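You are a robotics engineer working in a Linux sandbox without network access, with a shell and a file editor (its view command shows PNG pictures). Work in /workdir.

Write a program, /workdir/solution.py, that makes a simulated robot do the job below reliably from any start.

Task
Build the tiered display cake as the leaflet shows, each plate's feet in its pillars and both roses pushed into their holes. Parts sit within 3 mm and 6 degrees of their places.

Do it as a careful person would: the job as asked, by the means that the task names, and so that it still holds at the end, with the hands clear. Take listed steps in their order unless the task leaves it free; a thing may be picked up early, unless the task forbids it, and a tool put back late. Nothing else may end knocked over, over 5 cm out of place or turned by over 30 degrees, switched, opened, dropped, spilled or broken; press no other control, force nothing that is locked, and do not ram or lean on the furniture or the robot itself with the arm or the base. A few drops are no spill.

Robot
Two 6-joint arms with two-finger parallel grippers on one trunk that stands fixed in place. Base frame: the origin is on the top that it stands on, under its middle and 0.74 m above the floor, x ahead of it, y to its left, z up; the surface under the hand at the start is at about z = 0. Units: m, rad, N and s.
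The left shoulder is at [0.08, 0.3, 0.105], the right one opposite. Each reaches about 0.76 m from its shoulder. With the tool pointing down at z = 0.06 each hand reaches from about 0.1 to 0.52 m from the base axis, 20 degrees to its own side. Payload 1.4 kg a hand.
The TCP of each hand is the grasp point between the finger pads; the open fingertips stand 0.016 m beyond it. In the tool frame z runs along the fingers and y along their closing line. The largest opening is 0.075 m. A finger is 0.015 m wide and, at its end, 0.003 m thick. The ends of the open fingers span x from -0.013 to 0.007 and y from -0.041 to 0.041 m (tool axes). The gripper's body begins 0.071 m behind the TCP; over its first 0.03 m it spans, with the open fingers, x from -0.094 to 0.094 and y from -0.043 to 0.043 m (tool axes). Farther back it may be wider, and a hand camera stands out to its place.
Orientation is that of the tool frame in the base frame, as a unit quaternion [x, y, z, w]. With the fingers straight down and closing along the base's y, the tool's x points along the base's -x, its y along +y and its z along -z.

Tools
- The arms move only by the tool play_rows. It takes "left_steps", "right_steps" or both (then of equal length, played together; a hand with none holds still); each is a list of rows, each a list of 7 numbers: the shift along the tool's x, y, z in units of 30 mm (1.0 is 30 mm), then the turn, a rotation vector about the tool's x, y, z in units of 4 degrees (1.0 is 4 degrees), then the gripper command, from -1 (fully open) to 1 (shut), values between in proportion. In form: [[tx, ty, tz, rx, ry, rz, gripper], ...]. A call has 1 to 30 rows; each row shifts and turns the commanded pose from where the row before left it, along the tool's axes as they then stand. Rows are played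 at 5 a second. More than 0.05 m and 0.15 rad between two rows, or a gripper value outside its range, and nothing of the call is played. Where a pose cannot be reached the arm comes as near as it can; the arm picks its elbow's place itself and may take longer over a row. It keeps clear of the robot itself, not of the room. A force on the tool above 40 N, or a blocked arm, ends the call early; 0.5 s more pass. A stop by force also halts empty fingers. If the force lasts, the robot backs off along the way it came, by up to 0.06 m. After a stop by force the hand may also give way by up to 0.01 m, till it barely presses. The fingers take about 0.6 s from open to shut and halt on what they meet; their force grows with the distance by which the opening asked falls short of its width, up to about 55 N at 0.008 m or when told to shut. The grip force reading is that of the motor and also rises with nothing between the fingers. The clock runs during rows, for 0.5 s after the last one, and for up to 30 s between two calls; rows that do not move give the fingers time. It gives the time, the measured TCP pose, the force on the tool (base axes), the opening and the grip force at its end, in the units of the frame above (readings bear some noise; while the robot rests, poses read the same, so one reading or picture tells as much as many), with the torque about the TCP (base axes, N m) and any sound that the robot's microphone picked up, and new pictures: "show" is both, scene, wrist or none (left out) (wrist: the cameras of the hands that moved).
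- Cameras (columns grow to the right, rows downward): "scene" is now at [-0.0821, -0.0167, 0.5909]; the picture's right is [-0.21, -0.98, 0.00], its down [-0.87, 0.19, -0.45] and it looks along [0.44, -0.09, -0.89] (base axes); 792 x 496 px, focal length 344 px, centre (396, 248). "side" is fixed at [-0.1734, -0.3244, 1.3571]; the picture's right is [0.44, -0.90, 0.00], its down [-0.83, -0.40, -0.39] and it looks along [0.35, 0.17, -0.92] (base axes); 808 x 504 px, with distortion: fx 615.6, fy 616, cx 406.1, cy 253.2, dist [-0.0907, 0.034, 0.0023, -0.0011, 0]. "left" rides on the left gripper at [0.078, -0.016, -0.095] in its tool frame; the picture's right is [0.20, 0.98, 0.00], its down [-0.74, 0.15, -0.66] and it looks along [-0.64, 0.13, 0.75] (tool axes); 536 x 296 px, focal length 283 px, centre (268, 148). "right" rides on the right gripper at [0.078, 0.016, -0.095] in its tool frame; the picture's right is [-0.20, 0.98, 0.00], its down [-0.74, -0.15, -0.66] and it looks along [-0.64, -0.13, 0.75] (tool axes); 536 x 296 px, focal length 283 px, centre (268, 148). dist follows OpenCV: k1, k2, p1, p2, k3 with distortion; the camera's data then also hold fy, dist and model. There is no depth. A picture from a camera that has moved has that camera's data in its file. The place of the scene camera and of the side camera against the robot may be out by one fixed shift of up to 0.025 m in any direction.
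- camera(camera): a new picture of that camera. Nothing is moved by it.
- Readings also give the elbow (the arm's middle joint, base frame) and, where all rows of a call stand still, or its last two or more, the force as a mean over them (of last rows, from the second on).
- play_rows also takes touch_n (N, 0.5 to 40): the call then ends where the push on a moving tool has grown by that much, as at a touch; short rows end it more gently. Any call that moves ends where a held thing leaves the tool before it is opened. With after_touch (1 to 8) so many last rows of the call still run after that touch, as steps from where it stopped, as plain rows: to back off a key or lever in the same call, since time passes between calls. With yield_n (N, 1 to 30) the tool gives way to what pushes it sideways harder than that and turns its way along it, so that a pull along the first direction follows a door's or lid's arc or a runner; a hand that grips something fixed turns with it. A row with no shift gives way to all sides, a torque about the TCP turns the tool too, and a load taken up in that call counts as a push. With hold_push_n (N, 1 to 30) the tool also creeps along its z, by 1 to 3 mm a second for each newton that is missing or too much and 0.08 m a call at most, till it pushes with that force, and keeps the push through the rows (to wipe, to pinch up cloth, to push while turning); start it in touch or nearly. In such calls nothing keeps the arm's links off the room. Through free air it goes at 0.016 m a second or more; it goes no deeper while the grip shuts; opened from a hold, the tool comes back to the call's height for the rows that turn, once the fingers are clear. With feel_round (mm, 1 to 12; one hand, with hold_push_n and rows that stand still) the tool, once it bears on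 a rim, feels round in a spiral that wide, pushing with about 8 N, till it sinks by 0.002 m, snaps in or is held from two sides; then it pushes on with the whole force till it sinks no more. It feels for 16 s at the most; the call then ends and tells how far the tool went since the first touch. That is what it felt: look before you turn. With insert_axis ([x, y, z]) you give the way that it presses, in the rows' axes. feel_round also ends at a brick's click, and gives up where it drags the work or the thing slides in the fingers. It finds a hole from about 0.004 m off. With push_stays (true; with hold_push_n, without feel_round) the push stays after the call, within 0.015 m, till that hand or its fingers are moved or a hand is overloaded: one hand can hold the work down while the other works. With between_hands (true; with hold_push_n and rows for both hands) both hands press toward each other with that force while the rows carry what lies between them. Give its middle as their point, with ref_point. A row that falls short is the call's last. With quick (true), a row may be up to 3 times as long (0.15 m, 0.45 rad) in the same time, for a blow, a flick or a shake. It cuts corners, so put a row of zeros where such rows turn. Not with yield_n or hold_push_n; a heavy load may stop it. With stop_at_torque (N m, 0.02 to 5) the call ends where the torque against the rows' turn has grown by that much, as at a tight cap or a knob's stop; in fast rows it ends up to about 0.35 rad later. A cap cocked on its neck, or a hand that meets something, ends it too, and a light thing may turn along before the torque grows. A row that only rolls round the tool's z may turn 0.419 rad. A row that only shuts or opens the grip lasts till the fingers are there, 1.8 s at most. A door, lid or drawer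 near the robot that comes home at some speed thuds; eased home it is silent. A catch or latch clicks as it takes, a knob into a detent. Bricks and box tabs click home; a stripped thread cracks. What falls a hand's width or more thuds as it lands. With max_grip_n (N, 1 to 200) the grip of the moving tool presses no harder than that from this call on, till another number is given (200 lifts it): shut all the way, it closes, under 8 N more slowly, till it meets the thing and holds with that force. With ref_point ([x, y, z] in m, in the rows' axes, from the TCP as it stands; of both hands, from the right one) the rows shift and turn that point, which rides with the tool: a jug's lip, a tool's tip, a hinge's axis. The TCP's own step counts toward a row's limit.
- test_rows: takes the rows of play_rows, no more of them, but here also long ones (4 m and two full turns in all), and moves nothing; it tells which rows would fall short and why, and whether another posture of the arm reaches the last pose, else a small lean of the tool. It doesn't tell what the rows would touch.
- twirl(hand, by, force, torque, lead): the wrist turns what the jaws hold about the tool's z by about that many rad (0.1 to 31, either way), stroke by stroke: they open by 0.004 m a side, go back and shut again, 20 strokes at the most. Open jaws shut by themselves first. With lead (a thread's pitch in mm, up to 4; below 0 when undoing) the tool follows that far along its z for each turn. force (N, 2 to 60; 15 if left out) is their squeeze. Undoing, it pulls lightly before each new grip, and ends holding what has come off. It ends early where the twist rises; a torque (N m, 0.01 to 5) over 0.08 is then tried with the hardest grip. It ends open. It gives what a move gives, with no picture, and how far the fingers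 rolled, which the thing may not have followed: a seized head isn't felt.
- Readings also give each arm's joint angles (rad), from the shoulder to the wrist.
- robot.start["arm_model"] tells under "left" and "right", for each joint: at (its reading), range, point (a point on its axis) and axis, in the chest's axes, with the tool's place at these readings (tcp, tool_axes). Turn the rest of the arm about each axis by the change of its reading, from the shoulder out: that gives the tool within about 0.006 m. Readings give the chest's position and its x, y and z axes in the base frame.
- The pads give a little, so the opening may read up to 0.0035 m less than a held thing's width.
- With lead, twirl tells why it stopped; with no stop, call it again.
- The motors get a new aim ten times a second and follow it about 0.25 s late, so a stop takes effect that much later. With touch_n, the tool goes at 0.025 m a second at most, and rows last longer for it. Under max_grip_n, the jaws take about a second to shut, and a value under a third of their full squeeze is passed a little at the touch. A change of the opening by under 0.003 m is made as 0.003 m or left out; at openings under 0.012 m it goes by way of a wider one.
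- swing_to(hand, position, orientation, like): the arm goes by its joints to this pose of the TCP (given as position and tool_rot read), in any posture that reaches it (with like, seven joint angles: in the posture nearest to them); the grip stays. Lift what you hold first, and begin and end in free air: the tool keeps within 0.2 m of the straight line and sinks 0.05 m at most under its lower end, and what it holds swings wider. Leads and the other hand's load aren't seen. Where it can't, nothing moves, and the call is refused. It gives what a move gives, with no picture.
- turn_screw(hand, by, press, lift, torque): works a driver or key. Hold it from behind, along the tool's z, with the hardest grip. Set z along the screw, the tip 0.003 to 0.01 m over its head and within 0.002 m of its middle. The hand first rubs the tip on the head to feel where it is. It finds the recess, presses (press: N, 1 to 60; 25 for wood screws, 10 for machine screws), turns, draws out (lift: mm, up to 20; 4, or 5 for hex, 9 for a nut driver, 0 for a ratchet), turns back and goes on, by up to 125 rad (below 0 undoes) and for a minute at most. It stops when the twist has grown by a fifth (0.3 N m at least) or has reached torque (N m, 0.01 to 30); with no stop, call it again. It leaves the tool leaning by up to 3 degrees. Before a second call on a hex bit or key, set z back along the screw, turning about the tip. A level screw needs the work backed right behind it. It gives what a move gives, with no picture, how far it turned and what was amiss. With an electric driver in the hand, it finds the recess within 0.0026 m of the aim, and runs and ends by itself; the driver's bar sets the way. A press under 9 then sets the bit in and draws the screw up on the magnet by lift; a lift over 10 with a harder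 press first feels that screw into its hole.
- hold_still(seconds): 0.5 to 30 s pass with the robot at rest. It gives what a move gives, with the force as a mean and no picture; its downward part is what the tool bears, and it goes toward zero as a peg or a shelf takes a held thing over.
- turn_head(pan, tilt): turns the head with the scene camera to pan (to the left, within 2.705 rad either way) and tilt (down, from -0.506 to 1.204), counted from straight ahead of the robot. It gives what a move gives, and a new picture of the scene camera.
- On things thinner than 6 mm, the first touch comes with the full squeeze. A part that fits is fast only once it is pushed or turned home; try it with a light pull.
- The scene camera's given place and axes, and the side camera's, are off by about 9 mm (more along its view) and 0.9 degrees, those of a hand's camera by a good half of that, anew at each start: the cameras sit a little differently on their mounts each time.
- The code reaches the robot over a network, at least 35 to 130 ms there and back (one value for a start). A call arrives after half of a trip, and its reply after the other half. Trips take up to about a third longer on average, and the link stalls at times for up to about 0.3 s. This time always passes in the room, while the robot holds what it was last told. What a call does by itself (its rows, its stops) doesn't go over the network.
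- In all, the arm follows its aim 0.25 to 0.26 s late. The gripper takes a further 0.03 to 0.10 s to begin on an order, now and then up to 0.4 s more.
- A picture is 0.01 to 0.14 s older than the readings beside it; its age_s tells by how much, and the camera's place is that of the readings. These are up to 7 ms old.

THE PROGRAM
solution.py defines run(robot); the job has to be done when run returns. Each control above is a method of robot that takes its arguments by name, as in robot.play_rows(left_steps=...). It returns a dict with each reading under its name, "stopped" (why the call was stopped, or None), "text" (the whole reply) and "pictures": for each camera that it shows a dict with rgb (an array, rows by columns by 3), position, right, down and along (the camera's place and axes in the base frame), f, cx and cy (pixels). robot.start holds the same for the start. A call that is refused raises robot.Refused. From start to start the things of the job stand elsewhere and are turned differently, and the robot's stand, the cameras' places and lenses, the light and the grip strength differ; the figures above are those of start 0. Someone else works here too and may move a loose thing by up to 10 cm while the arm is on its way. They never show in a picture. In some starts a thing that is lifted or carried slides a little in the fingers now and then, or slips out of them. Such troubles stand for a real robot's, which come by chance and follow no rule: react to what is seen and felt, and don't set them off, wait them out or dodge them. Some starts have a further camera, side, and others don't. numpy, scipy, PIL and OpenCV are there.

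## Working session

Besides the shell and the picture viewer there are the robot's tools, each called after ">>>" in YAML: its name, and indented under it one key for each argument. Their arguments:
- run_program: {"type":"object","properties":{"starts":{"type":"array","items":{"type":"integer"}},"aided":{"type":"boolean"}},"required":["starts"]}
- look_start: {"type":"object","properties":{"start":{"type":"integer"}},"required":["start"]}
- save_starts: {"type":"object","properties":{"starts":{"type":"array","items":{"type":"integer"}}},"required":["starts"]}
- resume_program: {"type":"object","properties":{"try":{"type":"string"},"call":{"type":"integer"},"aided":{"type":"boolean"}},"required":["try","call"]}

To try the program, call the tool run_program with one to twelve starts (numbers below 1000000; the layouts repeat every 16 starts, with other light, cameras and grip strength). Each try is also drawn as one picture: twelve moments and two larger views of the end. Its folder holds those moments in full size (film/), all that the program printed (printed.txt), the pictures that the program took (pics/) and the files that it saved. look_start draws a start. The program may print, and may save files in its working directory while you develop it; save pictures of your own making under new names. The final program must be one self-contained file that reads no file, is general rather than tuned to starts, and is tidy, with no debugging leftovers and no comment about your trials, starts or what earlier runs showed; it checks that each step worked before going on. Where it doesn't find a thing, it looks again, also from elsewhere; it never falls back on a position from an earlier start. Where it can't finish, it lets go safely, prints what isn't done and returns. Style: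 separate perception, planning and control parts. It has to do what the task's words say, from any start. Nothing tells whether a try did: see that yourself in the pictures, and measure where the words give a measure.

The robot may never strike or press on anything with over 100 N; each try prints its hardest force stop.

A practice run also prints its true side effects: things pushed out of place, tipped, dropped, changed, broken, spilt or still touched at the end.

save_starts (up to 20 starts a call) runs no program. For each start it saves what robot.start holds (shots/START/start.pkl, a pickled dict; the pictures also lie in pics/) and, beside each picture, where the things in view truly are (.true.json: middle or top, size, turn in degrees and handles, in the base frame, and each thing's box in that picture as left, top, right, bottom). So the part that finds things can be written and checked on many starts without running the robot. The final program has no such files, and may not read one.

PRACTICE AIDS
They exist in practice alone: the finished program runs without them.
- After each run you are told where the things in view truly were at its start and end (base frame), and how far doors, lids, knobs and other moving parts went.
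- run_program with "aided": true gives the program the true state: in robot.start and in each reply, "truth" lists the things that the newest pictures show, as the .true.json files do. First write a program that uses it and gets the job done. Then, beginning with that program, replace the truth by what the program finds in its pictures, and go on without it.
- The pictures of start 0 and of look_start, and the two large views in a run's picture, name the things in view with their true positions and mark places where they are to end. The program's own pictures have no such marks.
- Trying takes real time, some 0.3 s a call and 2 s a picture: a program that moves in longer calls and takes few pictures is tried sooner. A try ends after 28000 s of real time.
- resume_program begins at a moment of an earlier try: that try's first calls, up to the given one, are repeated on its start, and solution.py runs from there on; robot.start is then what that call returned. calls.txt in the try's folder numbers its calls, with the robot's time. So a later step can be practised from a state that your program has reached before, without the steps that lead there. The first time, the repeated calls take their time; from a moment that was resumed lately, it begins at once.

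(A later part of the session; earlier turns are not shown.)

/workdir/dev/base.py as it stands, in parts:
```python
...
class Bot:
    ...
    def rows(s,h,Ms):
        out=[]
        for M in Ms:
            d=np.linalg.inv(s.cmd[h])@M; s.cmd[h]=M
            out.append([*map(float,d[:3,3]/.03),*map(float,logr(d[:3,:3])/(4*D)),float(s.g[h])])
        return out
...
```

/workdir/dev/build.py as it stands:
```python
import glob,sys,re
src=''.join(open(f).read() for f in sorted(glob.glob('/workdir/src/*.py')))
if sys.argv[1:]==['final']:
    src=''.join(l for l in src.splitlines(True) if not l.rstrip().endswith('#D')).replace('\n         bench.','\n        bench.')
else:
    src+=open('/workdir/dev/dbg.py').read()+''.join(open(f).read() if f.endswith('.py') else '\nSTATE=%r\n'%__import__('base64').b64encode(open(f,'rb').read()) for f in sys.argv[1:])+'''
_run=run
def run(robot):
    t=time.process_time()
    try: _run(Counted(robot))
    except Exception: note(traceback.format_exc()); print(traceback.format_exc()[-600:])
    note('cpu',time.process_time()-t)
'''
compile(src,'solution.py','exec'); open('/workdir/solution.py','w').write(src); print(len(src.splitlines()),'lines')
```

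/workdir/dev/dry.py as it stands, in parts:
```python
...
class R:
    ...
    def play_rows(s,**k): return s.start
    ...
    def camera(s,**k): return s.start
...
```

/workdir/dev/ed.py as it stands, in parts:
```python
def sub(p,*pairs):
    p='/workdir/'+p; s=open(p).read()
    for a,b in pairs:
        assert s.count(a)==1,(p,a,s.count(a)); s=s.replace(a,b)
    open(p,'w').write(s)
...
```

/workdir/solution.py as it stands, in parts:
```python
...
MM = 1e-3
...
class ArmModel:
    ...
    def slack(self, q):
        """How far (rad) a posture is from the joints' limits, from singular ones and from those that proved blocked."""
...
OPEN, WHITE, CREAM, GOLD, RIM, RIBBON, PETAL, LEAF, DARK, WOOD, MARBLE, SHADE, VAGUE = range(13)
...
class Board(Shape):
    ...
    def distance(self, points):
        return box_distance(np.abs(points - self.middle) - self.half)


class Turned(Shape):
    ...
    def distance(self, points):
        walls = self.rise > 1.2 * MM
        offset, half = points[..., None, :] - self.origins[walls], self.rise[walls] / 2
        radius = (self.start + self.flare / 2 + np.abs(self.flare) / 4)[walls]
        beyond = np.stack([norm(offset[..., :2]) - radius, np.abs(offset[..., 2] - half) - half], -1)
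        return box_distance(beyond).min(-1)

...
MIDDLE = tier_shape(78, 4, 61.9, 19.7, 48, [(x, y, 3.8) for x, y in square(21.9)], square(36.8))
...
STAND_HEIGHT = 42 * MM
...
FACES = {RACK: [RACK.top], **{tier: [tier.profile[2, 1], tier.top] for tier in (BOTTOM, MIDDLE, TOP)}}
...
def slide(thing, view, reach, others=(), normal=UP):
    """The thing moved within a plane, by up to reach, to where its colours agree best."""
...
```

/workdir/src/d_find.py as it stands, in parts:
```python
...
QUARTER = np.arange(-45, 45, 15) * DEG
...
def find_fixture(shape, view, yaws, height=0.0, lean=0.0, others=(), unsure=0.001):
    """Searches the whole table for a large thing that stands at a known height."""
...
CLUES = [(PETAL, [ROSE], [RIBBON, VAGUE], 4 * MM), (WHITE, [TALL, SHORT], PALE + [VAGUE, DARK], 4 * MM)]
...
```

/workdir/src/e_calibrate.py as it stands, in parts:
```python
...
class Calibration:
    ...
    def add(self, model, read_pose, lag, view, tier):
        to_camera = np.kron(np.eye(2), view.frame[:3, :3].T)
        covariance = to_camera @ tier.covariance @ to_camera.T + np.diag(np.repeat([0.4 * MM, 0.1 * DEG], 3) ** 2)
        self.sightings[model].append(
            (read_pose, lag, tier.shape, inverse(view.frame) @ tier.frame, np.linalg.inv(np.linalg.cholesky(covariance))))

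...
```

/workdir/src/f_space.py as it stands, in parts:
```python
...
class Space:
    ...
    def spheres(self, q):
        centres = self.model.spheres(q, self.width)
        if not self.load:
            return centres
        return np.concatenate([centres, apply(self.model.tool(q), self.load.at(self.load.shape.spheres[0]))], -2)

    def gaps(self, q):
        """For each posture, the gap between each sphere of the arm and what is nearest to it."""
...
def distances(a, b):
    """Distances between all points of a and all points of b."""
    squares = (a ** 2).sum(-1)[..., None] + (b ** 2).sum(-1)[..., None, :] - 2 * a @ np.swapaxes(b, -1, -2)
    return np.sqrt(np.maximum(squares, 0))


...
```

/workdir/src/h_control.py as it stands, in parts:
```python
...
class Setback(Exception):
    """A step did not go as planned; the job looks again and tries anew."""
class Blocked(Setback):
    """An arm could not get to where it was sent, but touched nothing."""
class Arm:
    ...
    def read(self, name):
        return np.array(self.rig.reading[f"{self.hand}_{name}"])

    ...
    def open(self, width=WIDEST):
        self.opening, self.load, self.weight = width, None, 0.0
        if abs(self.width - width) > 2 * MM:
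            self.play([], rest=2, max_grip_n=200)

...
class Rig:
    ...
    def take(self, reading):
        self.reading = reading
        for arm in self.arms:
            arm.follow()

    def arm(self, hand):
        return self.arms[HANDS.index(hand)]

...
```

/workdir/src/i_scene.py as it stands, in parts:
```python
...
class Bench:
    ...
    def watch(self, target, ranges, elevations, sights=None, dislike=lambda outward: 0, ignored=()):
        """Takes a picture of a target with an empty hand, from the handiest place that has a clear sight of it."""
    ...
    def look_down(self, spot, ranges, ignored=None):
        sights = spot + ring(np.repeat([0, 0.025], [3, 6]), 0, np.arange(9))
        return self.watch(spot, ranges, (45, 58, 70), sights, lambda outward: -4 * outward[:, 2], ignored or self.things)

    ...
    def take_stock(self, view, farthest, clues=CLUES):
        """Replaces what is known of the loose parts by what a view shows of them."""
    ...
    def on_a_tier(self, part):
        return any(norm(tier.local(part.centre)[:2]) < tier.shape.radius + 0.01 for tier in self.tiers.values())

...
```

```bash
cd /workdir && cat > dev/wrap.py <<'EOF'
import ast,io,tokenize,glob,re
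LIM=120
def once(src,skip):
    lines=src.split('\n')
    n=next((i for i,l in enumerate(lines) if len(l)>LIM and not l.endswith('#D') and l not in skip),None)
    if n is None: return None
    line=lines[n]; stack=[]; prev=None; opts=[]; body=None; starts=True; cont=False; ends=False
    for t in tokenize.generate_tokens(io.StringIO(src).readline):
        if t.start[0]>n+1: break
        if t.start[0]==n+1:
            if starts and t.type not in (tokenize.INDENT,tokenize.DEDENT): cont=bool(stack); starts=False
            if t.type==tokenize.NEWLINE: ends=True
            if prev and prev.start[0]==n+1 and not stack and body is None and prev.string in('=','+=','&=','return','*=') : body=t.start[1]
            rank={'for':0,'if':1,'else':1.2,'or':1.4,'and':1.6,'>':2.2,'<':2.2,'&':2.3,'+':2.5,'-':2.7,'@':3,'*':3.2,'/':3.3}.get(t.string)
            if t.string in '-*+' and not(line[t.start[1]-1]==' ' and line[t.end[1]:t.end[1]+1]==' '): rank=None
            if prev and prev.string==',' and prev.start[0]==n+1 and stack: rank=2
            if rank is not None and t.string.strip() and line[:t.start[1]].strip(): opts.append((len(stack),rank,t.start[1],stack[-1]+1 if stack else None))
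        if t.type==tokenize.OP and t.string in '([{': stack.append(t.start[1])
        if t.type==tokenize.OP and t.string in ')]}': stack.pop()
        prev=t
    best=None
    for d,rank,c,ind in opts:
        if ind is None:
            if cont or not ends or body is None or c<=body: continue
            a,b=line[:body]+'('+line[body:c].rstrip(),' '*(body+1)+line[c:]+')'
        else: a,b=line[:c].rstrip(),' '*ind+line[c:]
        if max(len(a),len(b))>LIM: continue
        cost=d*2.2+rank+abs(len(a)-len(b))/80+(len(b.strip())<12)*1.5
        if not best or cost<best[0]: best=cost,a,b
    if not best: skip.add(line); print('CANNOT',line); return src
    lines[n:n+1]=best[1:]; new='\n'.join(lines); assert ast.dump(ast.parse(new))==ast.dump(ast.parse(src)),line
    print(*best[1:],sep='\n'); return new
for f in sorted(glob.glob('/workdir/src/*.py')):
    s=open(f).read(); skip=set()
    while (t:=once(s,skip)) is not None: s=t
    open(f,'w').write(s)
EOF
cp -r src dev/src_prewrap; python3 dev/wrap.py
```

```text
    MASSES = [((0, 0, 0.132), 1.4, 2), ((0.12, 0, 0.055), 1.0, 3),
              ((0.05, 0, 0.05), 0.45, 4), ((-0.04, 0, -0.125), 1.0, 6)]
        [(-2, 14.5, 1.5), (3, 14.5, 1.5), (-7, 8, 1.7), (0, 9, 1.7),
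         (6, 9, 1.7), (-14, 0, 2.5), (-5, 0, 2.5), (5, 0, 2.5)]
        weight = sum(self.torques(motors, apply(frame, np.array([centre]))[..., 0, :], -9.8 * mass * UP)
                     * (np.arange(6) < joints)
               (13.2, 3, PETAL), (15.2, 8, PETAL), (16.5, 17, PETAL),
               (12, 21.5, PETAL), (4, 24.5, PETAL), (0, 24.5, PETAL)])
        return (self.view.like(before, pixels - aside)
                * np.where(beyond == OPEN, 1 - 0.7 * outside * self.stands_out[:, None], outside))
    return best(fit(guess, [view], near(guess.frame, [0.02, 0.02, unsure], [unsure, unsure, 0.2]),
                    others, (10, 7, 4, 2.5, 2))
        return sum(fit(thing, [view], near(thing.frame, 1 * MM, 0.3 * DEG),
                       [other for other in moved if other is not thing], (3, 2)).support
    return max(pose(turn(2, np.arange(-45, 45, 1.5) * DEG), centre * [1, 1, 0]) @ shift(stack[0].centre * [-1, -1, 0]),
               key=support)
        distances[ahead[nearer]], materials[ahead[nearer]] = (distance[nearer], material[nearer]
                                                              if thing.shape in FACES else VAGUE)
            seed = np.unravel_index(np.argmax(ndimage.gaussian_filter(thickness, 1) * (thickness >= thinnest) * light),
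                                    mask.shape)
            part = explain_patch([view], pixel, shapes, fixtures + found,
                                 levels_under(view, pixel, fixtures), material == GOLD)
        fits += [fit(guess, views, resting_belief(guess), others, (4, 2.5, 1.5))
                 for guess in guesses[:12 if is_band else 5]]
    SPREAD = np.r_[[20 * MM] * 3, DEG * np.array([0.4, 1.5, 0.4, 0.3, 0.6, 0.3, 3, 2, 2]),
                   [5 * MM] * 3, [0.5 * DEG] * 3, [0.4] * 3]
            (read_pose, lag, tier.shape, inverse(view.frame) @ tier.frame,
             np.linalg.inv(np.linalg.cholesky(covariance))))
        for model, home, mount, x in zip(self.models, self.homes, self.mounts,
                                         of_arms.reshape(len(self.models), -1) * self.SPREAD):
        end_gaps, end_centres, least_slack = self.gaps(ends), self.spheres(ends), min(self.model.slack(ends).min()
                                                                                      - 0.02, 0.02)
    cameras = (axis_frame(-outward, target + distance[:, None] * outward)
               @ pose(turn(2, roll) @ turn(1, aside) @ turn(0, -9 * DEG)))
    return [Hold(pose(turn(1, np.pi - lean * DEG), UP * height) @ shift(-MM * np.array(pad)),
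                 -0.035 * UP, dislike, can_seat)
        clear = ((distances(centres[:, ::2], ArmModel.FINGER[:, :2]) - ArmModel.FINGER[:, 2]).min(1)
                 > shape.profile[3, 0] + 2 * MM)
                options += [(total[h, a],
                             Move(cost[h, a] + self.holds[h].dislike, hand, tools[h, a], away[h, a], openings[h]))
        for given, taken, share in ((held, opening, 0.4), (held, opening, 0),
                                    (held, self.width, 0), (released_width(load), self.width, 0)):
        turns = (turn(2, random.uniform(-np.pi, np.pi, count))
                 if self.is_tier else Rotation.random(count, random).as_matrix())
        cost += (strain(taking, tools, away, (0, 1.3))
                 + strain(giving, offers, offers[:, :3, :3] @ leaving(load), (0, 1.3)))
            a, b = (space.model.spheres(space.model.solve(tool[n]), opening)
                    for space, tool in ((giving, offers), (taking, tools)))
            moves.append(Move(cost[n] + cramp(apart / 0.02 - 0.7), other_hand(hand),
                              tools[n], away[n], opening, offers[n]))
    cost = (strain(Space(space.model, space.things, None, space.width + 10 * MM), tools, 0.04 * UP)
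            + tools[:, 2, 2] + 3 * steepness)
CANNOT     """Two pictures that tell a part's pose: target, ranges, elevations, points to see, and the worth of a low camera."""
                (part.at(-0.02 * UP), (0.15, 0.18, 0.22, 0.26),
                 (-5, 0, 5, 10, 17, 25), part.at(shape.feet - 7 * MM * UP), 6)]
            self.rig.take(self.rig.robot.play_rows(**{f"{self.hand}_steps": rows[first:first + 30].tolist()},
                                                   **options))
                raise (Setback if stopped
                       else Blocked)(f"the {self.hand} arm's move ended early: {stopped or 'out of reach'}")
CANNOT         """Notes how far the command is ahead of the arm, which must be at rest in free air, and how much of that is the load's doing."""
        return Space(arm.model, self.things, bulk_of(other.model, other.q, other.width, other.load),
                     arm.width, arm.load, self.floor)
        space = Space(arm.model, self.things,
                      bulk_of(*beside, other.load, (0, 0.035) if other.load else (0,)), floor=self.floor)
        cost = (0.3 * effort(postures, arm.q) + 4 * norm(outward)
                + dislike(unit(outward)) + 0.3 * stretch(arm.model, postures)
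        cost += sum(3 * ramp(norm(cameras[:, :3, 3] - eye), 0.15, 0.03)
                    for spot, eye in self.futile if norm(spot - target) < 0.04)
            choices = [choice for arm in arms
                       for choice in self.lookouts(arm, target, *places, sights, dislike, self.besides(*ignored))]
        return self.watch(spot, ranges, (45, 58, 70), sights, lambda outward: -4 * outward[:, 2], ignored
                          or self.things)
        postures, _ = viewpoints(self.space(arm), self.tiers[shape].at(UP * shape.top),
                                 ranges, (25, 40, 55, 70, 85), 0.04)
            guess = slide(self.tiers[shape], views[-1], 0.06
                          if len(calibration.sightings[arm.model]) < 3 else 0.02, others)
                tier = find_fixture(shape, view, QUARTER if shape is MIDDLE
                                    else [0.0], STAND_HEIGHT, others=self.fixtures)
            return self.on_a_tier(part) + min(other.shape.distance(other.local(part.centre))
                                              for other in self.besides(part))
        seen = best([explain_patch(views, pixel, [part.shape], self.besides(part),
                                   levels_under(above, pixel, self.fixtures)),
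        seen = fit(guess, [view], near(guess.frame, [0.01, 0.01, 0.3 * MM], [0.002, 0.002, 0.1]),
                   others, (10, 6, 4, 2.5, 2))
            found = [find_fixture(rough.shape, view, QUARTER, height, others=others, unsure=0.03)
                     for height in np.arange(0.007, 0.22, 0.035)]
CANNOT     """Carries out the first of the steps still to do: takes the part, brings it over its seat, sets it in and checks it."""
CANNOT         """Whether a rose's stem may be in its hole. The hole grips even its tip, so lifting the rose would lift the tier."""
            moves = (Delivery(self.shape, rest, self.space_for).seating(arm.hand, arm.load)
                     for rest in [*rests, self.seat])
            bench.take_stock(bench.look_down(spot, (0.24, 0.28)), 0.45, clues
                             if bench.on_a_tier(self.last_known) else CLUES)
                views.append(self.bench.watch(target, ranges, elevations, sights,
                                              view_dislike(held, keep_low, telling)))
CANNOT             if force > 8 and heights[-1] > depth - 2 * MM or at_rest and heights[-1] < 1 * MM or heights[-1] < -2.5 * MM:
CANNOT         """The pillars have some play, so the last push may leave the cake leaning. Sets it upright by the part in the hand."""
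            seen = fit(tier, [view.doubted() for view in views],
                       near(tier.frame, [3 * MM, 3 * MM, 0.5 * MM], 0.3 * DEG), others)
```

```bash
cd /workdir && cat > /tmp/e.py <<'EOF'
exec(open('/workdir/dev/ed.py').read())
sub('src/d_find.py',
('''        distances[ahead[nearer]], materials[ahead[nearer]] = (distance[nearer], material[nearer]
                                                              if thing.shape in FACES else VAGUE)
''','''        distances[ahead[nearer]] = distance[nearer]
        materials[ahead[nearer]] = material[nearer] if thing.shape in FACES else VAGUE
'''))
sub('src/f_space.py',
('''        end_gaps, end_centres, least_slack = self.gaps(ends), self.spheres(ends), min(self.model.slack(ends).min()
                                                                                      - 0.02, 0.02)
''','''        end_gaps, end_centres = self.gaps(ends), self.spheres(ends)
        least_slack = min(self.model.slack(ends).min() - 0.02, 0.02)
'''))
sub('src/g_plan.py',
('''"""Two pictures that tell a part's pose: target, ranges, elevations, points to see, and the worth of a low camera."""''',
 '''"""Two pictures that tell a part's pose: target, ranges, elevations, points to see, worth of a low camera."""'''))
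sub('src/h_control.py',
('''            self.rig.take(self.rig.robot.play_rows(**{f"{self.hand}_steps": rows[first:first + 30].tolist()},
                                                   **options))
''','''            options[f"{self.hand}_steps"] = rows[first:first + 30].tolist()
            self.rig.take(self.rig.robot.play_rows(**options))
'''),
('''                raise (Setback if stopped
                       else Blocked)(f"the {self.hand} arm's move ended early: {stopped or 'out of reach'}")
''','''                message = f"the {self.hand} arm's move ended early: {stopped or 'out of reach'}"
                raise Setback(message) if stopped else Blocked(message)
'''),
('''"""Notes how far the command is ahead of the arm, which must be at rest in free air, and how much of that is the load's doing."""''',
 '''"""At rest in free air, notes how far the command is ahead of the arm, and the load's share in that."""'''))
sub('src/i_scene.py',
('''        return self.watch(spot, ranges, (45, 58, 70), sights, lambda outward: -4 * outward[:, 2], ignored
                          or self.things)
''','''        return self.watch(spot, ranges, (45, 58, 70), sights, lambda outward: -4 * outward[:, 2],
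                          ignored or self.things)
'''),
('''            guess = slide(self.tiers[shape], views[-1], 0.06
                          if len(calibration.sightings[arm.model]) < 3 else 0.02, others)
''','''            reach = 0.06 if len(calibration.sightings[arm.model]) < 3 else 0.02
            guess = slide(self.tiers[shape], views[-1], reach, others)
'''),
('''                tier = find_fixture(shape, view, QUARTER if shape is MIDDLE
                                    else [0.0], STAND_HEIGHT, others=self.fixtures)
''','''                yaws = QUARTER if shape is MIDDLE else [0.0]
                tier = find_fixture(shape, view, yaws, STAND_HEIGHT, others=self.fixtures)
'''))
sub('src/j_job.py',
('''"""Carries out the first of the steps still to do: takes the part, brings it over its seat, sets it in and checks it."""''',
 '''"""Carries out the next step: takes the part, brings it over its seat, sets it in and checks it."""'''),
('''"""Whether a rose's stem may be in its hole. The hole grips even its tip, so lifting the rose would lift the tier."""''',
 '''"""Whether a rose's stem may be in its tight hole, so that lifting the rose would lift the tier."""'''),
('''            bench.take_stock(bench.look_down(spot, (0.24, 0.28)), 0.45, clues
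                             if bench.on_a_tier(self.last_known) else CLUES)
''','''            view = bench.look_down(spot, (0.24, 0.28))
            bench.take_stock(view, 0.45, clues if bench.on_a_tier(self.last_known) else CLUES)
'''),
('''            if force > 8 and heights[-1] > depth - 2 * MM or at_rest and heights[-1] < 1 * MM or heights[-1] < -2.5 * MM:
''','''            missed_hole = force > 8 and heights[-1] > depth - 2 * MM
            if missed_hole or at_rest and heights[-1] < 1 * MM or heights[-1] < -2.5 * MM:
'''),
('''"""The pillars have some play, so the last push may leave the cake leaning. Sets it upright by the part in the hand."""''',
 '''"""The pillars have some play, so a push may leave the cake leaning. Sets it upright by the held part."""'''))
EOF
python3 /tmp/e.py && python3 dev/build.py final && python3 dev/names.py | grep -E "undefined|unused (globals|member)"; awk 'length>120' solution.py | wc -l; python3 -c "import solution"; md5sum solution.py; cp solution.py dev/final_A.py
```

```text
2321 lines
unused globals {'run'}
0
8aa09624c6abd88d493a1cfe0c5edc1a  solution.py
```

>>> run_program:
  starts: [44,45,46,47,56,57,58,59]
  aided: false

```text
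start 44: the program ran to its end; ended at 1722 s after 825 calls; force stops 0; side effects: none; picture: runs/038_start44/film.png
truly, at the start (base frame, m): middle cake tier middle [0.29, -0.4, 0.063], turned -90.0 degrees; top cake tier middle [0.455, -0.405, 0.06], turned -90.0 degrees; tall pillar middle [0.177, 0.099, 0.032], turned 41.0 degrees; short pillar middle [0.413, 0.035, 0.009], turned 2.0 degrees; tall pillar middle [0.433, 0.097, 0.032], turned 116.0 degrees; short pillar middle [0.399, 0.332, 0.009], turned 68.0 degrees; tall pillar middle [0.108, 0.193, 0.032], turned 130.0 degrees; short pillar middle [0.177, 0.289, 0.009], turned -144.0 degrees; tall pillar middle [0.425, 0.224, 0.032], turned -166.0 degrees; short pillar middle [0.248, 0.34, 0.009], turned -46.0 degrees; pink sugar rose middle [0.207, 0.074, 0.019], turned -172.0 degrees; red sugar rose middle [0.412, 0.169, 0.019], turned -172.0 degrees; bottom cake tier middle [0.31, -0.15, 0.032], turned -90.0 degrees; leaflet middle [0.594, 0.126, 0.133], turned -90.0 degrees
truly, at the end (base frame, m): middle cake tier middle [0.311, -0.15, 0.135], turned -90.0 degrees; top cake tier middle [0.314, -0.156, 0.224], turned -94.0 degrees; tall pillar middle [0.347, -0.113, 0.083], turned 51.0 degrees; short pillar middle [0.292, -0.13, 0.177], turned 52.0 degrees; tall pillar middle [0.274, -0.187, 0.083], turned -174.0 degrees; short pillar middle [0.333, -0.172, 0.176], turned -21.0 degrees; tall pillar middle [0.347, -0.187, 0.083], turned 70.0 degrees; short pillar middle [0.291, -0.173, 0.176], turned 19.0 degrees; tall pillar middle [0.274, -0.113, 0.083], turned 111.0 degrees; short pillar middle [0.334, -0.128, 0.176], turned -34.0 degrees; pink sugar rose middle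 [0.31, -0.15, 0.07], turned -6.0 degrees; red sugar rose middle [0.188, 0.049, 0.016], turned -86.0 degrees; bottom cake tier middle [0.31, -0.15, 0.032], turned -90.0 degrees; leaflet middle [0.595, 0.126, 0.133], turned -90.0 degrees
pink rose: cannot convert float NaN to integer
red rose: two pictures of it do not agree
red rose: it is no longer where it was
red rose: two pictures of it do not agree
red rose: two pictures of it do not agree
red rose: it is no longer where it was
red rose: it is no longer where it was
red rose: no hand can take it where it lies
red rose: the pictures do not show how it lies in the hand
red rose: the pictures do not show how it lies in the hand
red rose: the pictures do not show how it lies in the hand
red rose: the pictures do not show how it lies in the hand
red rose: the top tier is not seen where it was
Giving up: the red rose could not be put in place. Not in place: red rose.

start 45: the program ran to its end; ended at 1351 s after 687 calls; force stops 0; side effects: none; picture: runs/038_start45/film.png
truly, at the start (base frame, m): middle cake tier middle [0.29, -0.4, 0.063], turned -90.0 degrees; top cake tier middle [0.455, -0.405, 0.06], turned -90.0 degrees; tall pillar middle [0.292, 0.308, 0.032], turned -88.0 degrees; short pillar middle [0.294, -0.025, 0.013], turned -137.0 degrees; tall pillar middle [0.405, 0.099, 0.032], turned -67.0 degrees; short pillar middle [0.178, 0.062, 0.009], turned 165.0 degrees; tall pillar middle [0.123, 0.162, 0.032], turned 77.0 degrees; short pillar middle [0.123, 0.094, 0.009], turned 19.0 degrees; tall pillar middle [0.116, -0.093, 0.032], turned -153.0 degrees; short pillar middle [0.153, -0.024, 0.009], turned 154.0 degrees; pink sugar rose middle [0.398, 0.187, 0.016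], turned -116.0 degrees; red sugar rose middle [0.407, 0.335, 0.019], turned 42.0 degrees; bottom cake tier middle [0.31, -0.15, 0.032], turned -90.0 degrees; leaflet middle [0.568, 0.028, 0.133], turned -85.0 degrees
truly, at the end (base frame, m): middle cake tier middle [0.31, -0.15, 0.135], turned 0.0 degrees; top cake tier middle [0.311, -0.15, 0.22], turned -90.0 degrees; tall pillar middle [0.273, -0.187, 0.083], turned 135.0 degrees; short pillar middle [0.288, -0.128, 0.176], turned -91.0 degrees; tall pillar middle [0.273, -0.113, 0.083], turned 154.0 degrees; short pillar middle [0.289, -0.172, 0.176], turned -11.0 degrees; tall pillar middle [0.347, -0.113, 0.083], turned 69.0 degrees; short pillar middle [0.333, -0.172, 0.176], turned 0.0 degrees; tall pillar middle [0.347, -0.186, 0.083], turned 154.0 degrees; short pillar middle [0.332, -0.128, 0.176], turned -30.0 degrees; pink sugar rose middle [0.31, -0.15, 0.071], turned -156.0 degrees; red sugar rose middle [0.311, -0.149, 0.25], turned -16.0 degrees; bottom cake tier middle [0.31, -0.15, 0.032], turned -90.0 degrees

start 46: the program crashed; ended at 376 s after 162 calls; force stops 0; side effects: none; picture: runs/038_start46/film.png
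truly, at the start (base frame, m): middle cake tier middle [0.29, -0.45, 0.063], turned -90.0 degrees; top cake tier middle [0.455, -0.455, 0.06], turned -90.0 degrees; tall pillar middle [0.406, 0.132, 0.032], turned 111.0 degrees; short pillar middle [0.392, 0.0, 0.009], turned 6.0 degrees; tall pillar middle [0.358, 0.305, 0.032], turned -71.0 degrees; short pillar middle [0.214, 0.304, 0.009], turned -42.0 degrees; tall pillar middle [0.422, 0.212, 0.032], turned 127.0 degrees; short pillar middle [0.084, -0.061, 0.009], turned -113.0 degrees; tall pillar middle [0.44, 0.05, 0.032], turned -46.0 degrees; short pillar middle [0.486, -0.156, 0.009], turned -104.0 degrees; pink sugar rose middle [0.197, 0.212, 0.019], turned -26.0 degrees; red sugar rose middle [0.482, -0.23, 0.019], turned 84.0 degrees; bottom cake tier middle [0.31, -0.2, 0.032], turned -90.0 degrees; leaflet middle [0.581, 0.108, 0.133], turned -86.0 degrees
truly, at the end (base frame, m): middle cake tier middle [0.29, -0.45, 0.063], turned -90.0 degrees; top cake tier middle [0.455, -0.455, 0.06], turned -90.0 degrees; tall pillar middle [0.406, 0.132, 0.032], turned 111.0 degrees; short pillar middle [0.392, 0.0, 0.009], turned 6.0 degrees; tall pillar middle [0.358, 0.305, 0.032], turned -71.0 degrees; short pillar middle [0.214, 0.304, 0.009], turned -42.0 degrees; tall pillar middle [0.422, 0.212, 0.032], turned 127.0 degrees; short pillar middle [0.084, -0.061, 0.009], turned -113.0 degrees; tall pillar middle [0.44, 0.05, 0.032], turned -46.0 degrees; short pillar middle [0.486, -0.156, 0.009], turned -104.0 degrees; pink sugar rose middle [0.309, -0.212, 0.075], turned -98.0 degrees; red sugar rose middle [0.482, -0.23, 0.019], turned 84.0 degrees; bottom cake tier middle [0.31, -0.2, 0.032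], turned -90.0 degrees; leaflet middle [0.581, 0.108, 0.133], turned -86.0 degrees
pink rose: it is no longer where it was
pink rose: it does not go into its seat
Traceback (most recent call last):
  File "solution.py", line 2311, in run
    fitting.carry_out()
    ~~~~~~~~~~~~~~~~~^^
  File "solution.py", line 2017, in carry_out
    return self.check()
           ~~~~~~~~~~^^
  File "solution.py", line 2287, in check
    placed = replace(self.last_known, frame=seated_pose(self.last_known, self.seat))
                                            ~~~~~~~~~~~^^^^^^^^^^^^^^^^^^^^^^^^^^^^
  File "solution.py", line 1377, in seated_pose
    if part.shape in STANDS:
       ^^^^^^^^^^
AttributeError: 'NoneType' object has no attribute 'shape'

start 47: the program ran to its end; ended at 1357 s after 670 calls; force stops 0; side effects: none; picture: runs/038_start47/film.png
truly, at the start (base frame, m): middle cake tier middle [0.29, -0.4, 0.063], turned -90.0 degrees; top cake tier middle [0.455, -0.405, 0.06], turned -90.0 degrees; tall pillar middle [0.205, 0.119, 0.011], turned 102.0 degrees; short pillar middle [0.38, 0.308, 0.009], turned -92.0 degrees; tall pillar middle [0.414, 0.123, 0.011], turned -85.0 degrees; short pillar middle [0.116, 0.059, 0.009], turned -57.0 degrees; tall pillar middle [0.424, 0.101, 0.032], turned 42.0 degrees; short pillar middle [0.391, 0.041, 0.009], turned 108.0 degrees; tall pillar middle [0.123, 0.142, 0.032], turned -78.0 degrees; short pillar middle [0.383, 0.2, 0.009], turned -46.0 degrees; pink sugar rose middle [0.416, 0.187, 0.013], turned 114.0 degrees; red sugar rose middle [0.41, 0.262, 0.019], turned -169.0 degrees; bottom cake tier middle [0.31, -0.15, 0.032], turned -90.0 degrees; leaflet middle [0.577, 0.167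, 0.133], turned -83.0 degrees
truly, at the end (base frame, m): middle cake tier middle [0.31, -0.15, 0.135], turned -90.0 degrees; top cake tier middle [0.311, -0.149, 0.22], turned -90.0 degrees; tall pillar middle [0.347, -0.113, 0.083], turned -118.0 degrees; short pillar middle [0.332, -0.128, 0.176], turned -32.0 degrees; tall pillar middle [0.273, -0.113, 0.083], turned -157.0 degrees; short pillar middle [0.332, -0.172, 0.176], turned 120.0 degrees; tall pillar middle [0.273, -0.187, 0.083], turned 62.0 degrees; short pillar middle [0.288, -0.172, 0.176], turned 49.0 degrees; tall pillar middle [0.347, -0.187, 0.083], turned -113.0 degrees; short pillar middle [0.288, -0.128, 0.176], turned 156.0 degrees; pink sugar rose middle [0.31, -0.15, 0.07], turned -145.0 degrees; red sugar rose middle [0.311, -0.149, 0.251], turned -180.0 degrees; bottom cake tier middle [0.31, -0.15, 0.032], turned -90.0 degrees; leaflet middle [0.577, 0.167, 0.133], turned -83.0 degrees
tall pillar: it does not go into its seat

start 56: the program ran to its end; ended at 1260 s after 646 calls; force stops 0; side effects: none; picture: runs/038_start56/film.png
truly, at the start (base frame, m): middle cake tier middle [0.29, -0.4, 0.063], turned -90.0 degrees; top cake tier middle [0.455, -0.405, 0.06], turned -90.0 degrees; tall pillar middle [0.192, 0.196, 0.032], turned -58.0 degrees; short pillar middle [0.254, 0.291, 0.009], turned -20.0 degrees; tall pillar middle [0.144, 0.233, 0.011], turned 94.0 degrees; short pillar middle [0.158, 0.122, 0.009], turned -30.0 degrees; tall pillar middle [0.346, 0.377, 0.032], turned -79.0 degrees; short pillar middle [0.33, -0.007, 0.009], turned -95.0 degrees; tall pillar middle [0.457, -0.194, 0.032], turned 80.0 degrees; short pillar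 middle [0.417, 0.017, 0.009], turned 30.0 degrees; pink sugar rose middle [0.402, 0.314, 0.019], turned -77.0 degrees; red sugar rose middle [0.424, 0.242, 0.019], turned -108.0 degrees; bottom cake tier middle [0.31, -0.15, 0.032], turned -90.0 degrees; leaflet middle [0.578, 0.122, 0.133], turned -93.0 degrees
truly, at the end (base frame, m): middle cake tier middle [0.31, -0.151, 0.135], turned 0.0 degrees; top cake tier middle [0.311, -0.15, 0.22], turned -90.0 degrees; tall pillar middle [0.274, -0.187, 0.083], turned -48.0 degrees; short pillar middle [0.333, -0.129, 0.176], turned -6.0 degrees; tall pillar middle [0.347, -0.113, 0.083], turned -53.0 degrees; short pillar middle [0.289, -0.129, 0.176], turned -18.0 degrees; tall pillar middle [0.347, -0.187, 0.083], turned 161.0 degrees; short pillar middle [0.289, -0.173, 0.176], turned 10.0 degrees; tall pillar middle [0.274, -0.113, 0.083], turned 141.0 degrees; short pillar middle [0.333, -0.172, 0.176], turned 153.0 degrees; pink sugar rose middle [0.31, -0.149, 0.07], turned 100.0 degrees; red sugar rose middle [0.311, -0.15, 0.25], turned -138.0 degrees; bottom cake tier middle [0.31, -0.15, 0.032], turned -90.0 degrees; leaflet middle [0.579, 0.122, 0.133], turned -93.0 degrees

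start 57: the program ran to its end; ended at 1428 s after 755 calls; force stops 0; side effects: none; picture: runs/038_start57/film.png
truly, at the start (base frame, m): middle cake tier middle [0.29, -0.4, 0.063], turned -90.0 degrees; top cake tier middle [0.455, -0.405, 0.06], turned -90.0 degrees; tall pillar middle [0.175, 0.045, 0.032], turned 180.0 degrees; short pillar middle [0.146, 0.144, 0.009], turned -144.0 degrees; tall pillar middle [0.142, 0.318, 0.032], turned -71.0 degrees; short pillar middle [0.423, 0.197, 0.009], turned 47.0 degrees; tall pillar middle [0.13, 0.214, 0.032], turned -20.0 degrees; short pillar middle [0.415, 0.023, 0.009], turned -79.0 degrees; tall pillar middle [0.501, -0.098, 0.032], turned -47.0 degrees; short pillar middle [0.297, 0.312, 0.009], turned 115.0 degrees; pink sugar rose middle [0.41, 0.119, 0.019], turned -94.0 degrees; red sugar rose middle [0.518, -0.304, 0.019], turned 54.0 degrees; bottom cake tier middle [0.31, -0.15, 0.032], turned -90.0 degrees; leaflet middle [0.587, 0.151, 0.133], turned -96.0 degrees
truly, at the end (base frame, m): middle cake tier middle [0.31, -0.15, 0.135], turned -89.0 degrees; top cake tier middle [0.309, -0.151, 0.22], turned -89.0 degrees; tall pillar middle [0.346, -0.113, 0.083], turned -100.0 degrees; short pillar middle [0.332, -0.172, 0.176], turned -109.0 degrees; tall pillar middle [0.347, -0.187, 0.083], turned -175.0 degrees; short pillar middle [0.331, -0.128, 0.176], turned -25.0 degrees; tall pillar middle [0.273, -0.187, 0.083], turned -71.0 degrees; short pillar middle [0.288, -0.173, 0.176], turned 160.0 degrees; tall pillar middle [0.273, -0.113, 0.083], turned 3.0 degrees; short pillar middle [0.288, -0.129, 0.176], turned -21.0 degrees; pink sugar rose middle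 [0.31, -0.151, 0.07], turned -86.0 degrees; red sugar rose middle [0.309, -0.151, 0.25], turned 59.0 degrees; bottom cake tier middle [0.31, -0.15, 0.032], turned -90.0 degrees; leaflet middle [0.591, 0.149, 0.133], turned -96.0 degrees
red rose: it is no longer where it was

start 58: the program ran to its end; ended at 1125 s after 571 calls; force stops 0; side effects: none; picture: runs/038_start58/film.png
truly, at the start (base frame, m): middle cake tier middle [0.29, -0.3, 0.063], turned -90.0 degrees; top cake tier middle [0.455, -0.305, 0.06], turned -90.0 degrees; tall pillar middle [0.103, 0.061, 0.032], turned -42.0 degrees; short pillar middle [0.154, 0.433, 0.009], turned 15.0 degrees; tall pillar middle [0.408, 0.108, 0.011], turned -92.0 degrees; short pillar middle [0.203, 0.266, 0.009], turned 4.0 degrees; tall pillar middle [0.247, 0.08, 0.011], turned 126.0 degrees; short pillar middle [0.231, 0.144, 0.009], turned -39.0 degrees; tall pillar middle [0.398, 0.38, 0.032], turned -130.0 degrees; short pillar middle [0.316, 0.41, 0.009], turned -170.0 degrees; pink sugar rose middle [0.42, 0.166, 0.019], turned 85.0 degrees; red sugar rose middle [0.175, 0.161, 0.019], turned 126.0 degrees; leaflet middle [0.561, 0.204, 0.133], turned -89.0 degrees; bottom cake tier middle [0.31, -0.05, 0.032], turned -90.0 degrees
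truly, at the end (base frame, m): middle cake tier middle [0.31, -0.049, 0.135], turned -90.0 degrees; top cake tier middle [0.31, -0.049, 0.22], turned -90.0 degrees; tall pillar middle [0.347, -0.086, 0.083], turned -42.0 degrees; short pillar middle [0.332, -0.07, 0.176], turned -18.0 degrees; tall pillar middle [0.347, -0.013, 0.083], turned -77.0 degrees; short pillar middle [0.288, -0.07, 0.176], turned 0.0 degrees; tall pillar middle [0.273, -0.013, 0.083], turned -82.0 degrees; short pillar middle [0.288, -0.026, 0.176], turned -20.0 degrees; tall pillar middle [0.273, -0.086, 0.083], turned 131.0 degrees; short pillar middle [0.332, -0.026, 0.176], turned 13.0 degrees; pink sugar rose middle [0.31, -0.05, 0.07], turned 25.0 degrees; red sugar rose middle [0.31, -0.049, 0.25], turned 135.0 degrees; leaflet middle [0.561, 0.204, 0.133], turned -89.0 degrees; bottom cake tier middle [0.31, -0.05, 0.032], turned -90.0 degrees

start 59: the program ran to its end; ended at 1265 s after 615 calls; force stops 0; side effects: none; picture: runs/038_start59/film.png
truly, at the start (base frame, m): middle cake tier middle [0.29, -0.3, 0.063], turned -90.0 degrees; top cake tier middle [0.455, -0.305, 0.06], turned -90.0 degrees; tall pillar middle [0.424, 0.193, 0.032], turned 142.0 degrees; short pillar middle [0.479, 0.415, 0.009], turned -136.0 degrees; tall pillar middle [0.396, 0.136, 0.032], turned 122.0 degrees; short pillar middle [0.164, 0.08, 0.009], turned -171.0 degrees; tall pillar middle [0.189, 0.405, 0.032], turned -1.0 degrees; short pillar middle [0.363, 0.448, 0.009], turned 176.0 degrees; tall pillar middle [0.234, 0.269, 0.032], turned 133.0 degrees; short pillar middle [0.39, 0.265, 0.009], turned 119.0 degrees; pink sugar rose middle [0.419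, 0.328, 0.019], turned -34.0 degrees; red sugar rose middle [0.134, 0.002, 0.019], turned -139.0 degrees; leaflet middle [0.582, 0.143, 0.133], turned -82.0 degrees; bottom cake tier middle [0.31, -0.05, 0.032], turned -90.0 degrees
truly, at the end (base frame, m): middle cake tier middle [0.31, -0.051, 0.135], turned -90.0 degrees; top cake tier middle [0.309, -0.05, 0.22], turned -90.0 degrees; tall pillar middle [0.273, -0.087, 0.083], turned 133.0 degrees; short pillar middle [0.332, -0.029, 0.176], turned -10.0 degrees; tall pillar middle [0.347, -0.013, 0.083], turned -17.0 degrees; short pillar middle [0.288, -0.073, 0.176], turned 164.0 degrees; tall pillar middle [0.347, -0.087, 0.083], turned 156.0 degrees; short pillar middle [0.332, -0.073, 0.176], turned -19.0 degrees; tall pillar middle [0.273, -0.014, 0.083], turned 113.0 degrees; short pillar middle [0.288, -0.029, 0.176], turned 53.0 degrees; pink sugar rose middle [0.31, -0.05, 0.07], turned -177.0 degrees; red sugar rose middle [0.309, -0.05, 0.25], turned -180.0 degrees; bottom cake tier middle [0.31, -0.05, 0.032], turned -90.0 degrees; leaflet middle [0.582, 0.143, 0.133], turned -82.0 degrees
```

View /workdir/runs/038_start44/film.png

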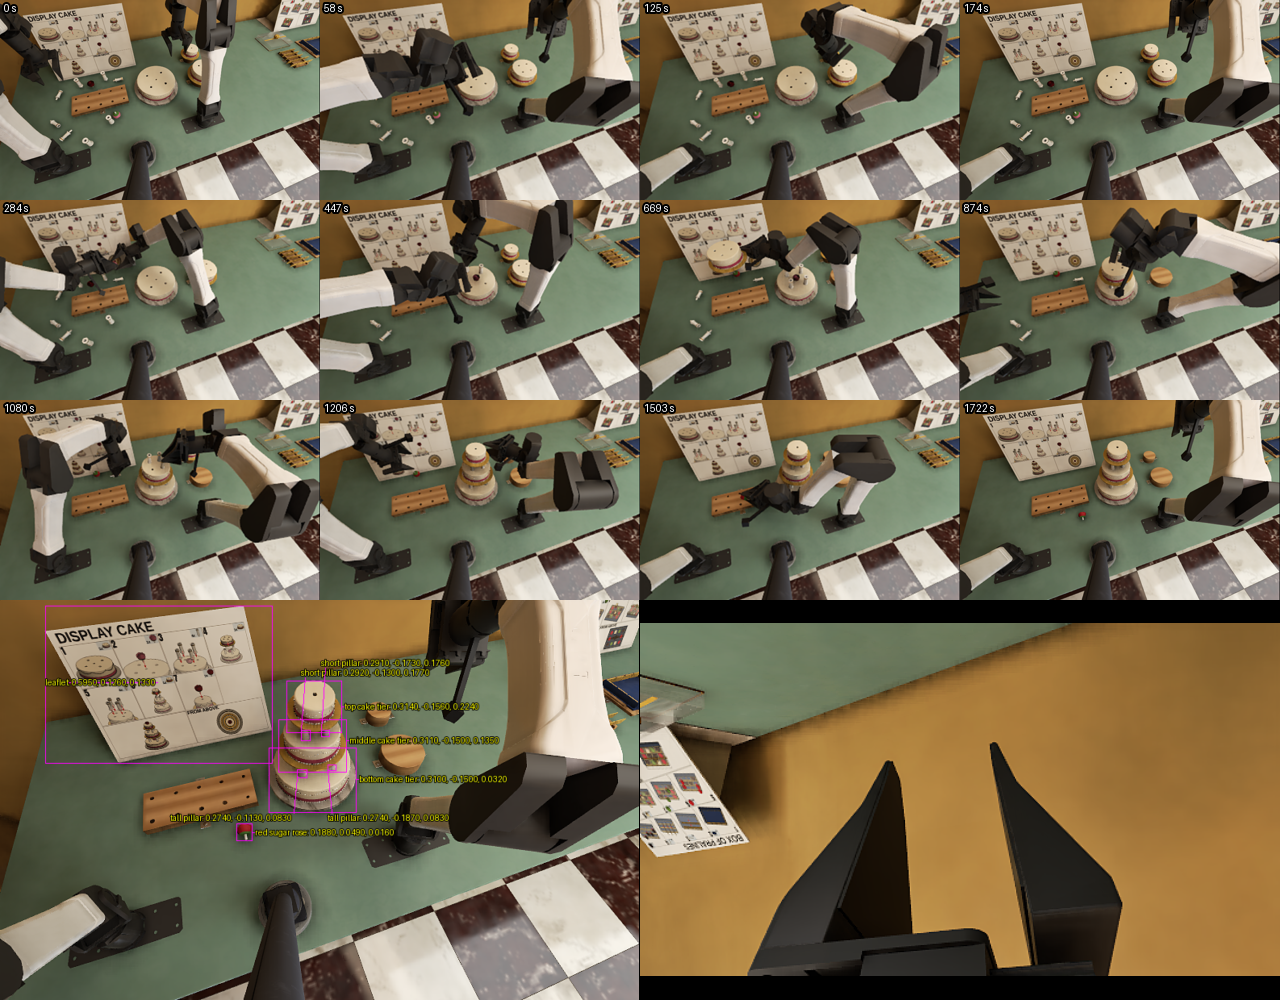

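```bash
cd /workdir && ls runs/038_start44 runs/038_start46; ls runs/038_start44/pics | wc -l; ls runs/038_start44/pics | tail -150 | grep png | tr '\n' ' '; echo; ls runs/038_start46/pics | grep png | tail -32 | tr '\n' ' '; echo; tail -5 runs/038_start46/calls.txt | cut -c1-200; cat dev/mont.py
```

```text
runs/038_start44:
calls.txt
film
film.png
pics
printed.txt
solution.py

runs/038_start46:
calls.txt
film
film.png
pics
printed.txt
solution.py
412
544_right.png 549_right.png 550_left.png 564_right.png 567_left.png 569_left.png 575_left.png 576_right.png 582_left.png 583_right.png 585_left.png 587_left.png 590_left.png 601_left.png 604_right.png 606_right.png 613_right.png 614_left.png 620_right.png 621_left.png 623_right.png 628_scene.png 647_left.png 649_left.png 653_left.png 660_left.png 663_left.png 666_left.png 668_left.png 670_left.png 681_right.png 688_left.png 693_right.png 696_right.png 699_right.png 702_left.png 704_right.png 708_right.png 713_right.png 717_right.png 720_right.png 726_right.png 730_right.png 732_right.png 736_left.png 739_left.png 750_right.png 766_right.png 768_left.png 770_left.png 779_right.png 781_left.png 783_left.png 786_right.png 788_left.png 790_left.png 797_right.png 799_left.png 801_left.png 811_right.png 816_left.png 821_left.png 833_left.png 835_right.png 837_right.png 840_left.png 842_right.png 844_right.png 848_right.png 849_left.png 866_right.png 869_left.png 871_left.png 873_scene.png 875_left.png 
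064_right.png 066_right.png 069_right.png 073_right.png 075_right.png 078_right.png 082_right.png 084_right.png 087_scene.png 088_scene.png 092_left.png 096_right.png 100_right.png 106_left.png 110_left.png 112_left.png 119_right.png 126_left.png 138_left.png 140_right.png 142_right.png 147_right.png 148_left.png 166_right.png 169_left.png 171_left.png 176_left.png 177_right.png 181_left.png 182_right.png 191_scene.png 194_right.png 
158 367.3 s play_rows
159 367.4 s camera
160 374.5 s play_rows
161 375.6 s play_rows
162 375.7 s camera
import sys
from PIL import Image,ImageDraw
def mont(fs,cols,out='/tmp/z.png',scale=1):
    ims=[Image.open(f).convert('RGB') if isinstance(f,str) else Image.fromarray(f) for f in fs]
    ims=[i.resize((int(i.width*scale),int(i.height*scale)),Image.LANCZOS) for i in ims]
    w=max(i.width for i in ims);h=max(i.height for i in ims)
    W=Image.new('RGB',(w*cols,h*((len(ims)+cols-1)//cols)))
    for k,i in enumerate(ims):
        if isinstance(fs[k],str): ImageDraw.Draw(i).text((2,2),fs[k].split('/')[-1],fill=(255,255,0))
        W.paste(i,(k%cols*w,k//cols*h))
    W.save(out)
if __name__=='__main__': mont(sys.argv[3:],int(sys.argv[1]),scale=float(sys.argv[2]))
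```

```bash
cd /workdir/runs/038_start44/pics && python3 /workdir/dev/mont.py 4 0.72 628_scene.png 647_left.png 649_left.png 653_left.png 660_left.png 663_left.png 666_left.png 668_left.png 670_left.png 681_right.png 688_left.png 693_right.png 696_right.png 699_right.png 702_left.png 704_right.png >/dev/null; python3 /workdir/dev/mont.py 4 0.8 666_left.png 668_left.png 670_left.png 681_right.png 688_left.png 693_right.png 696_right.png 699_right.png 702_left.png 704_right.png 708_right.png 713_right.png 717_right.png 720_right.png 726_right.png 730_right.png 732_right.png 736_left.png 739_left.png 750_right.png; cp /tmp/z.png /tmp/z1.png; python3 /workdir/dev/mont.py 4 0.8 766_right.png 768_left.png 770_left.png 779_right.png 781_left.png 783_left.png 786_right.png 788_left.png 790_left.png 797_right.png 799_left.png 801_left.png 811_right.png 816_left.png 821_left.png 833_left.png 835_right.png 837_right.png 840_left.png 842_right.png 844_right.png 848_right.png 849_left.png 866_right.png 869_left.png 871_left.png 875_left.png; cp /tmp/z.png /tmp/z2.png
```

```text
(no output)
```

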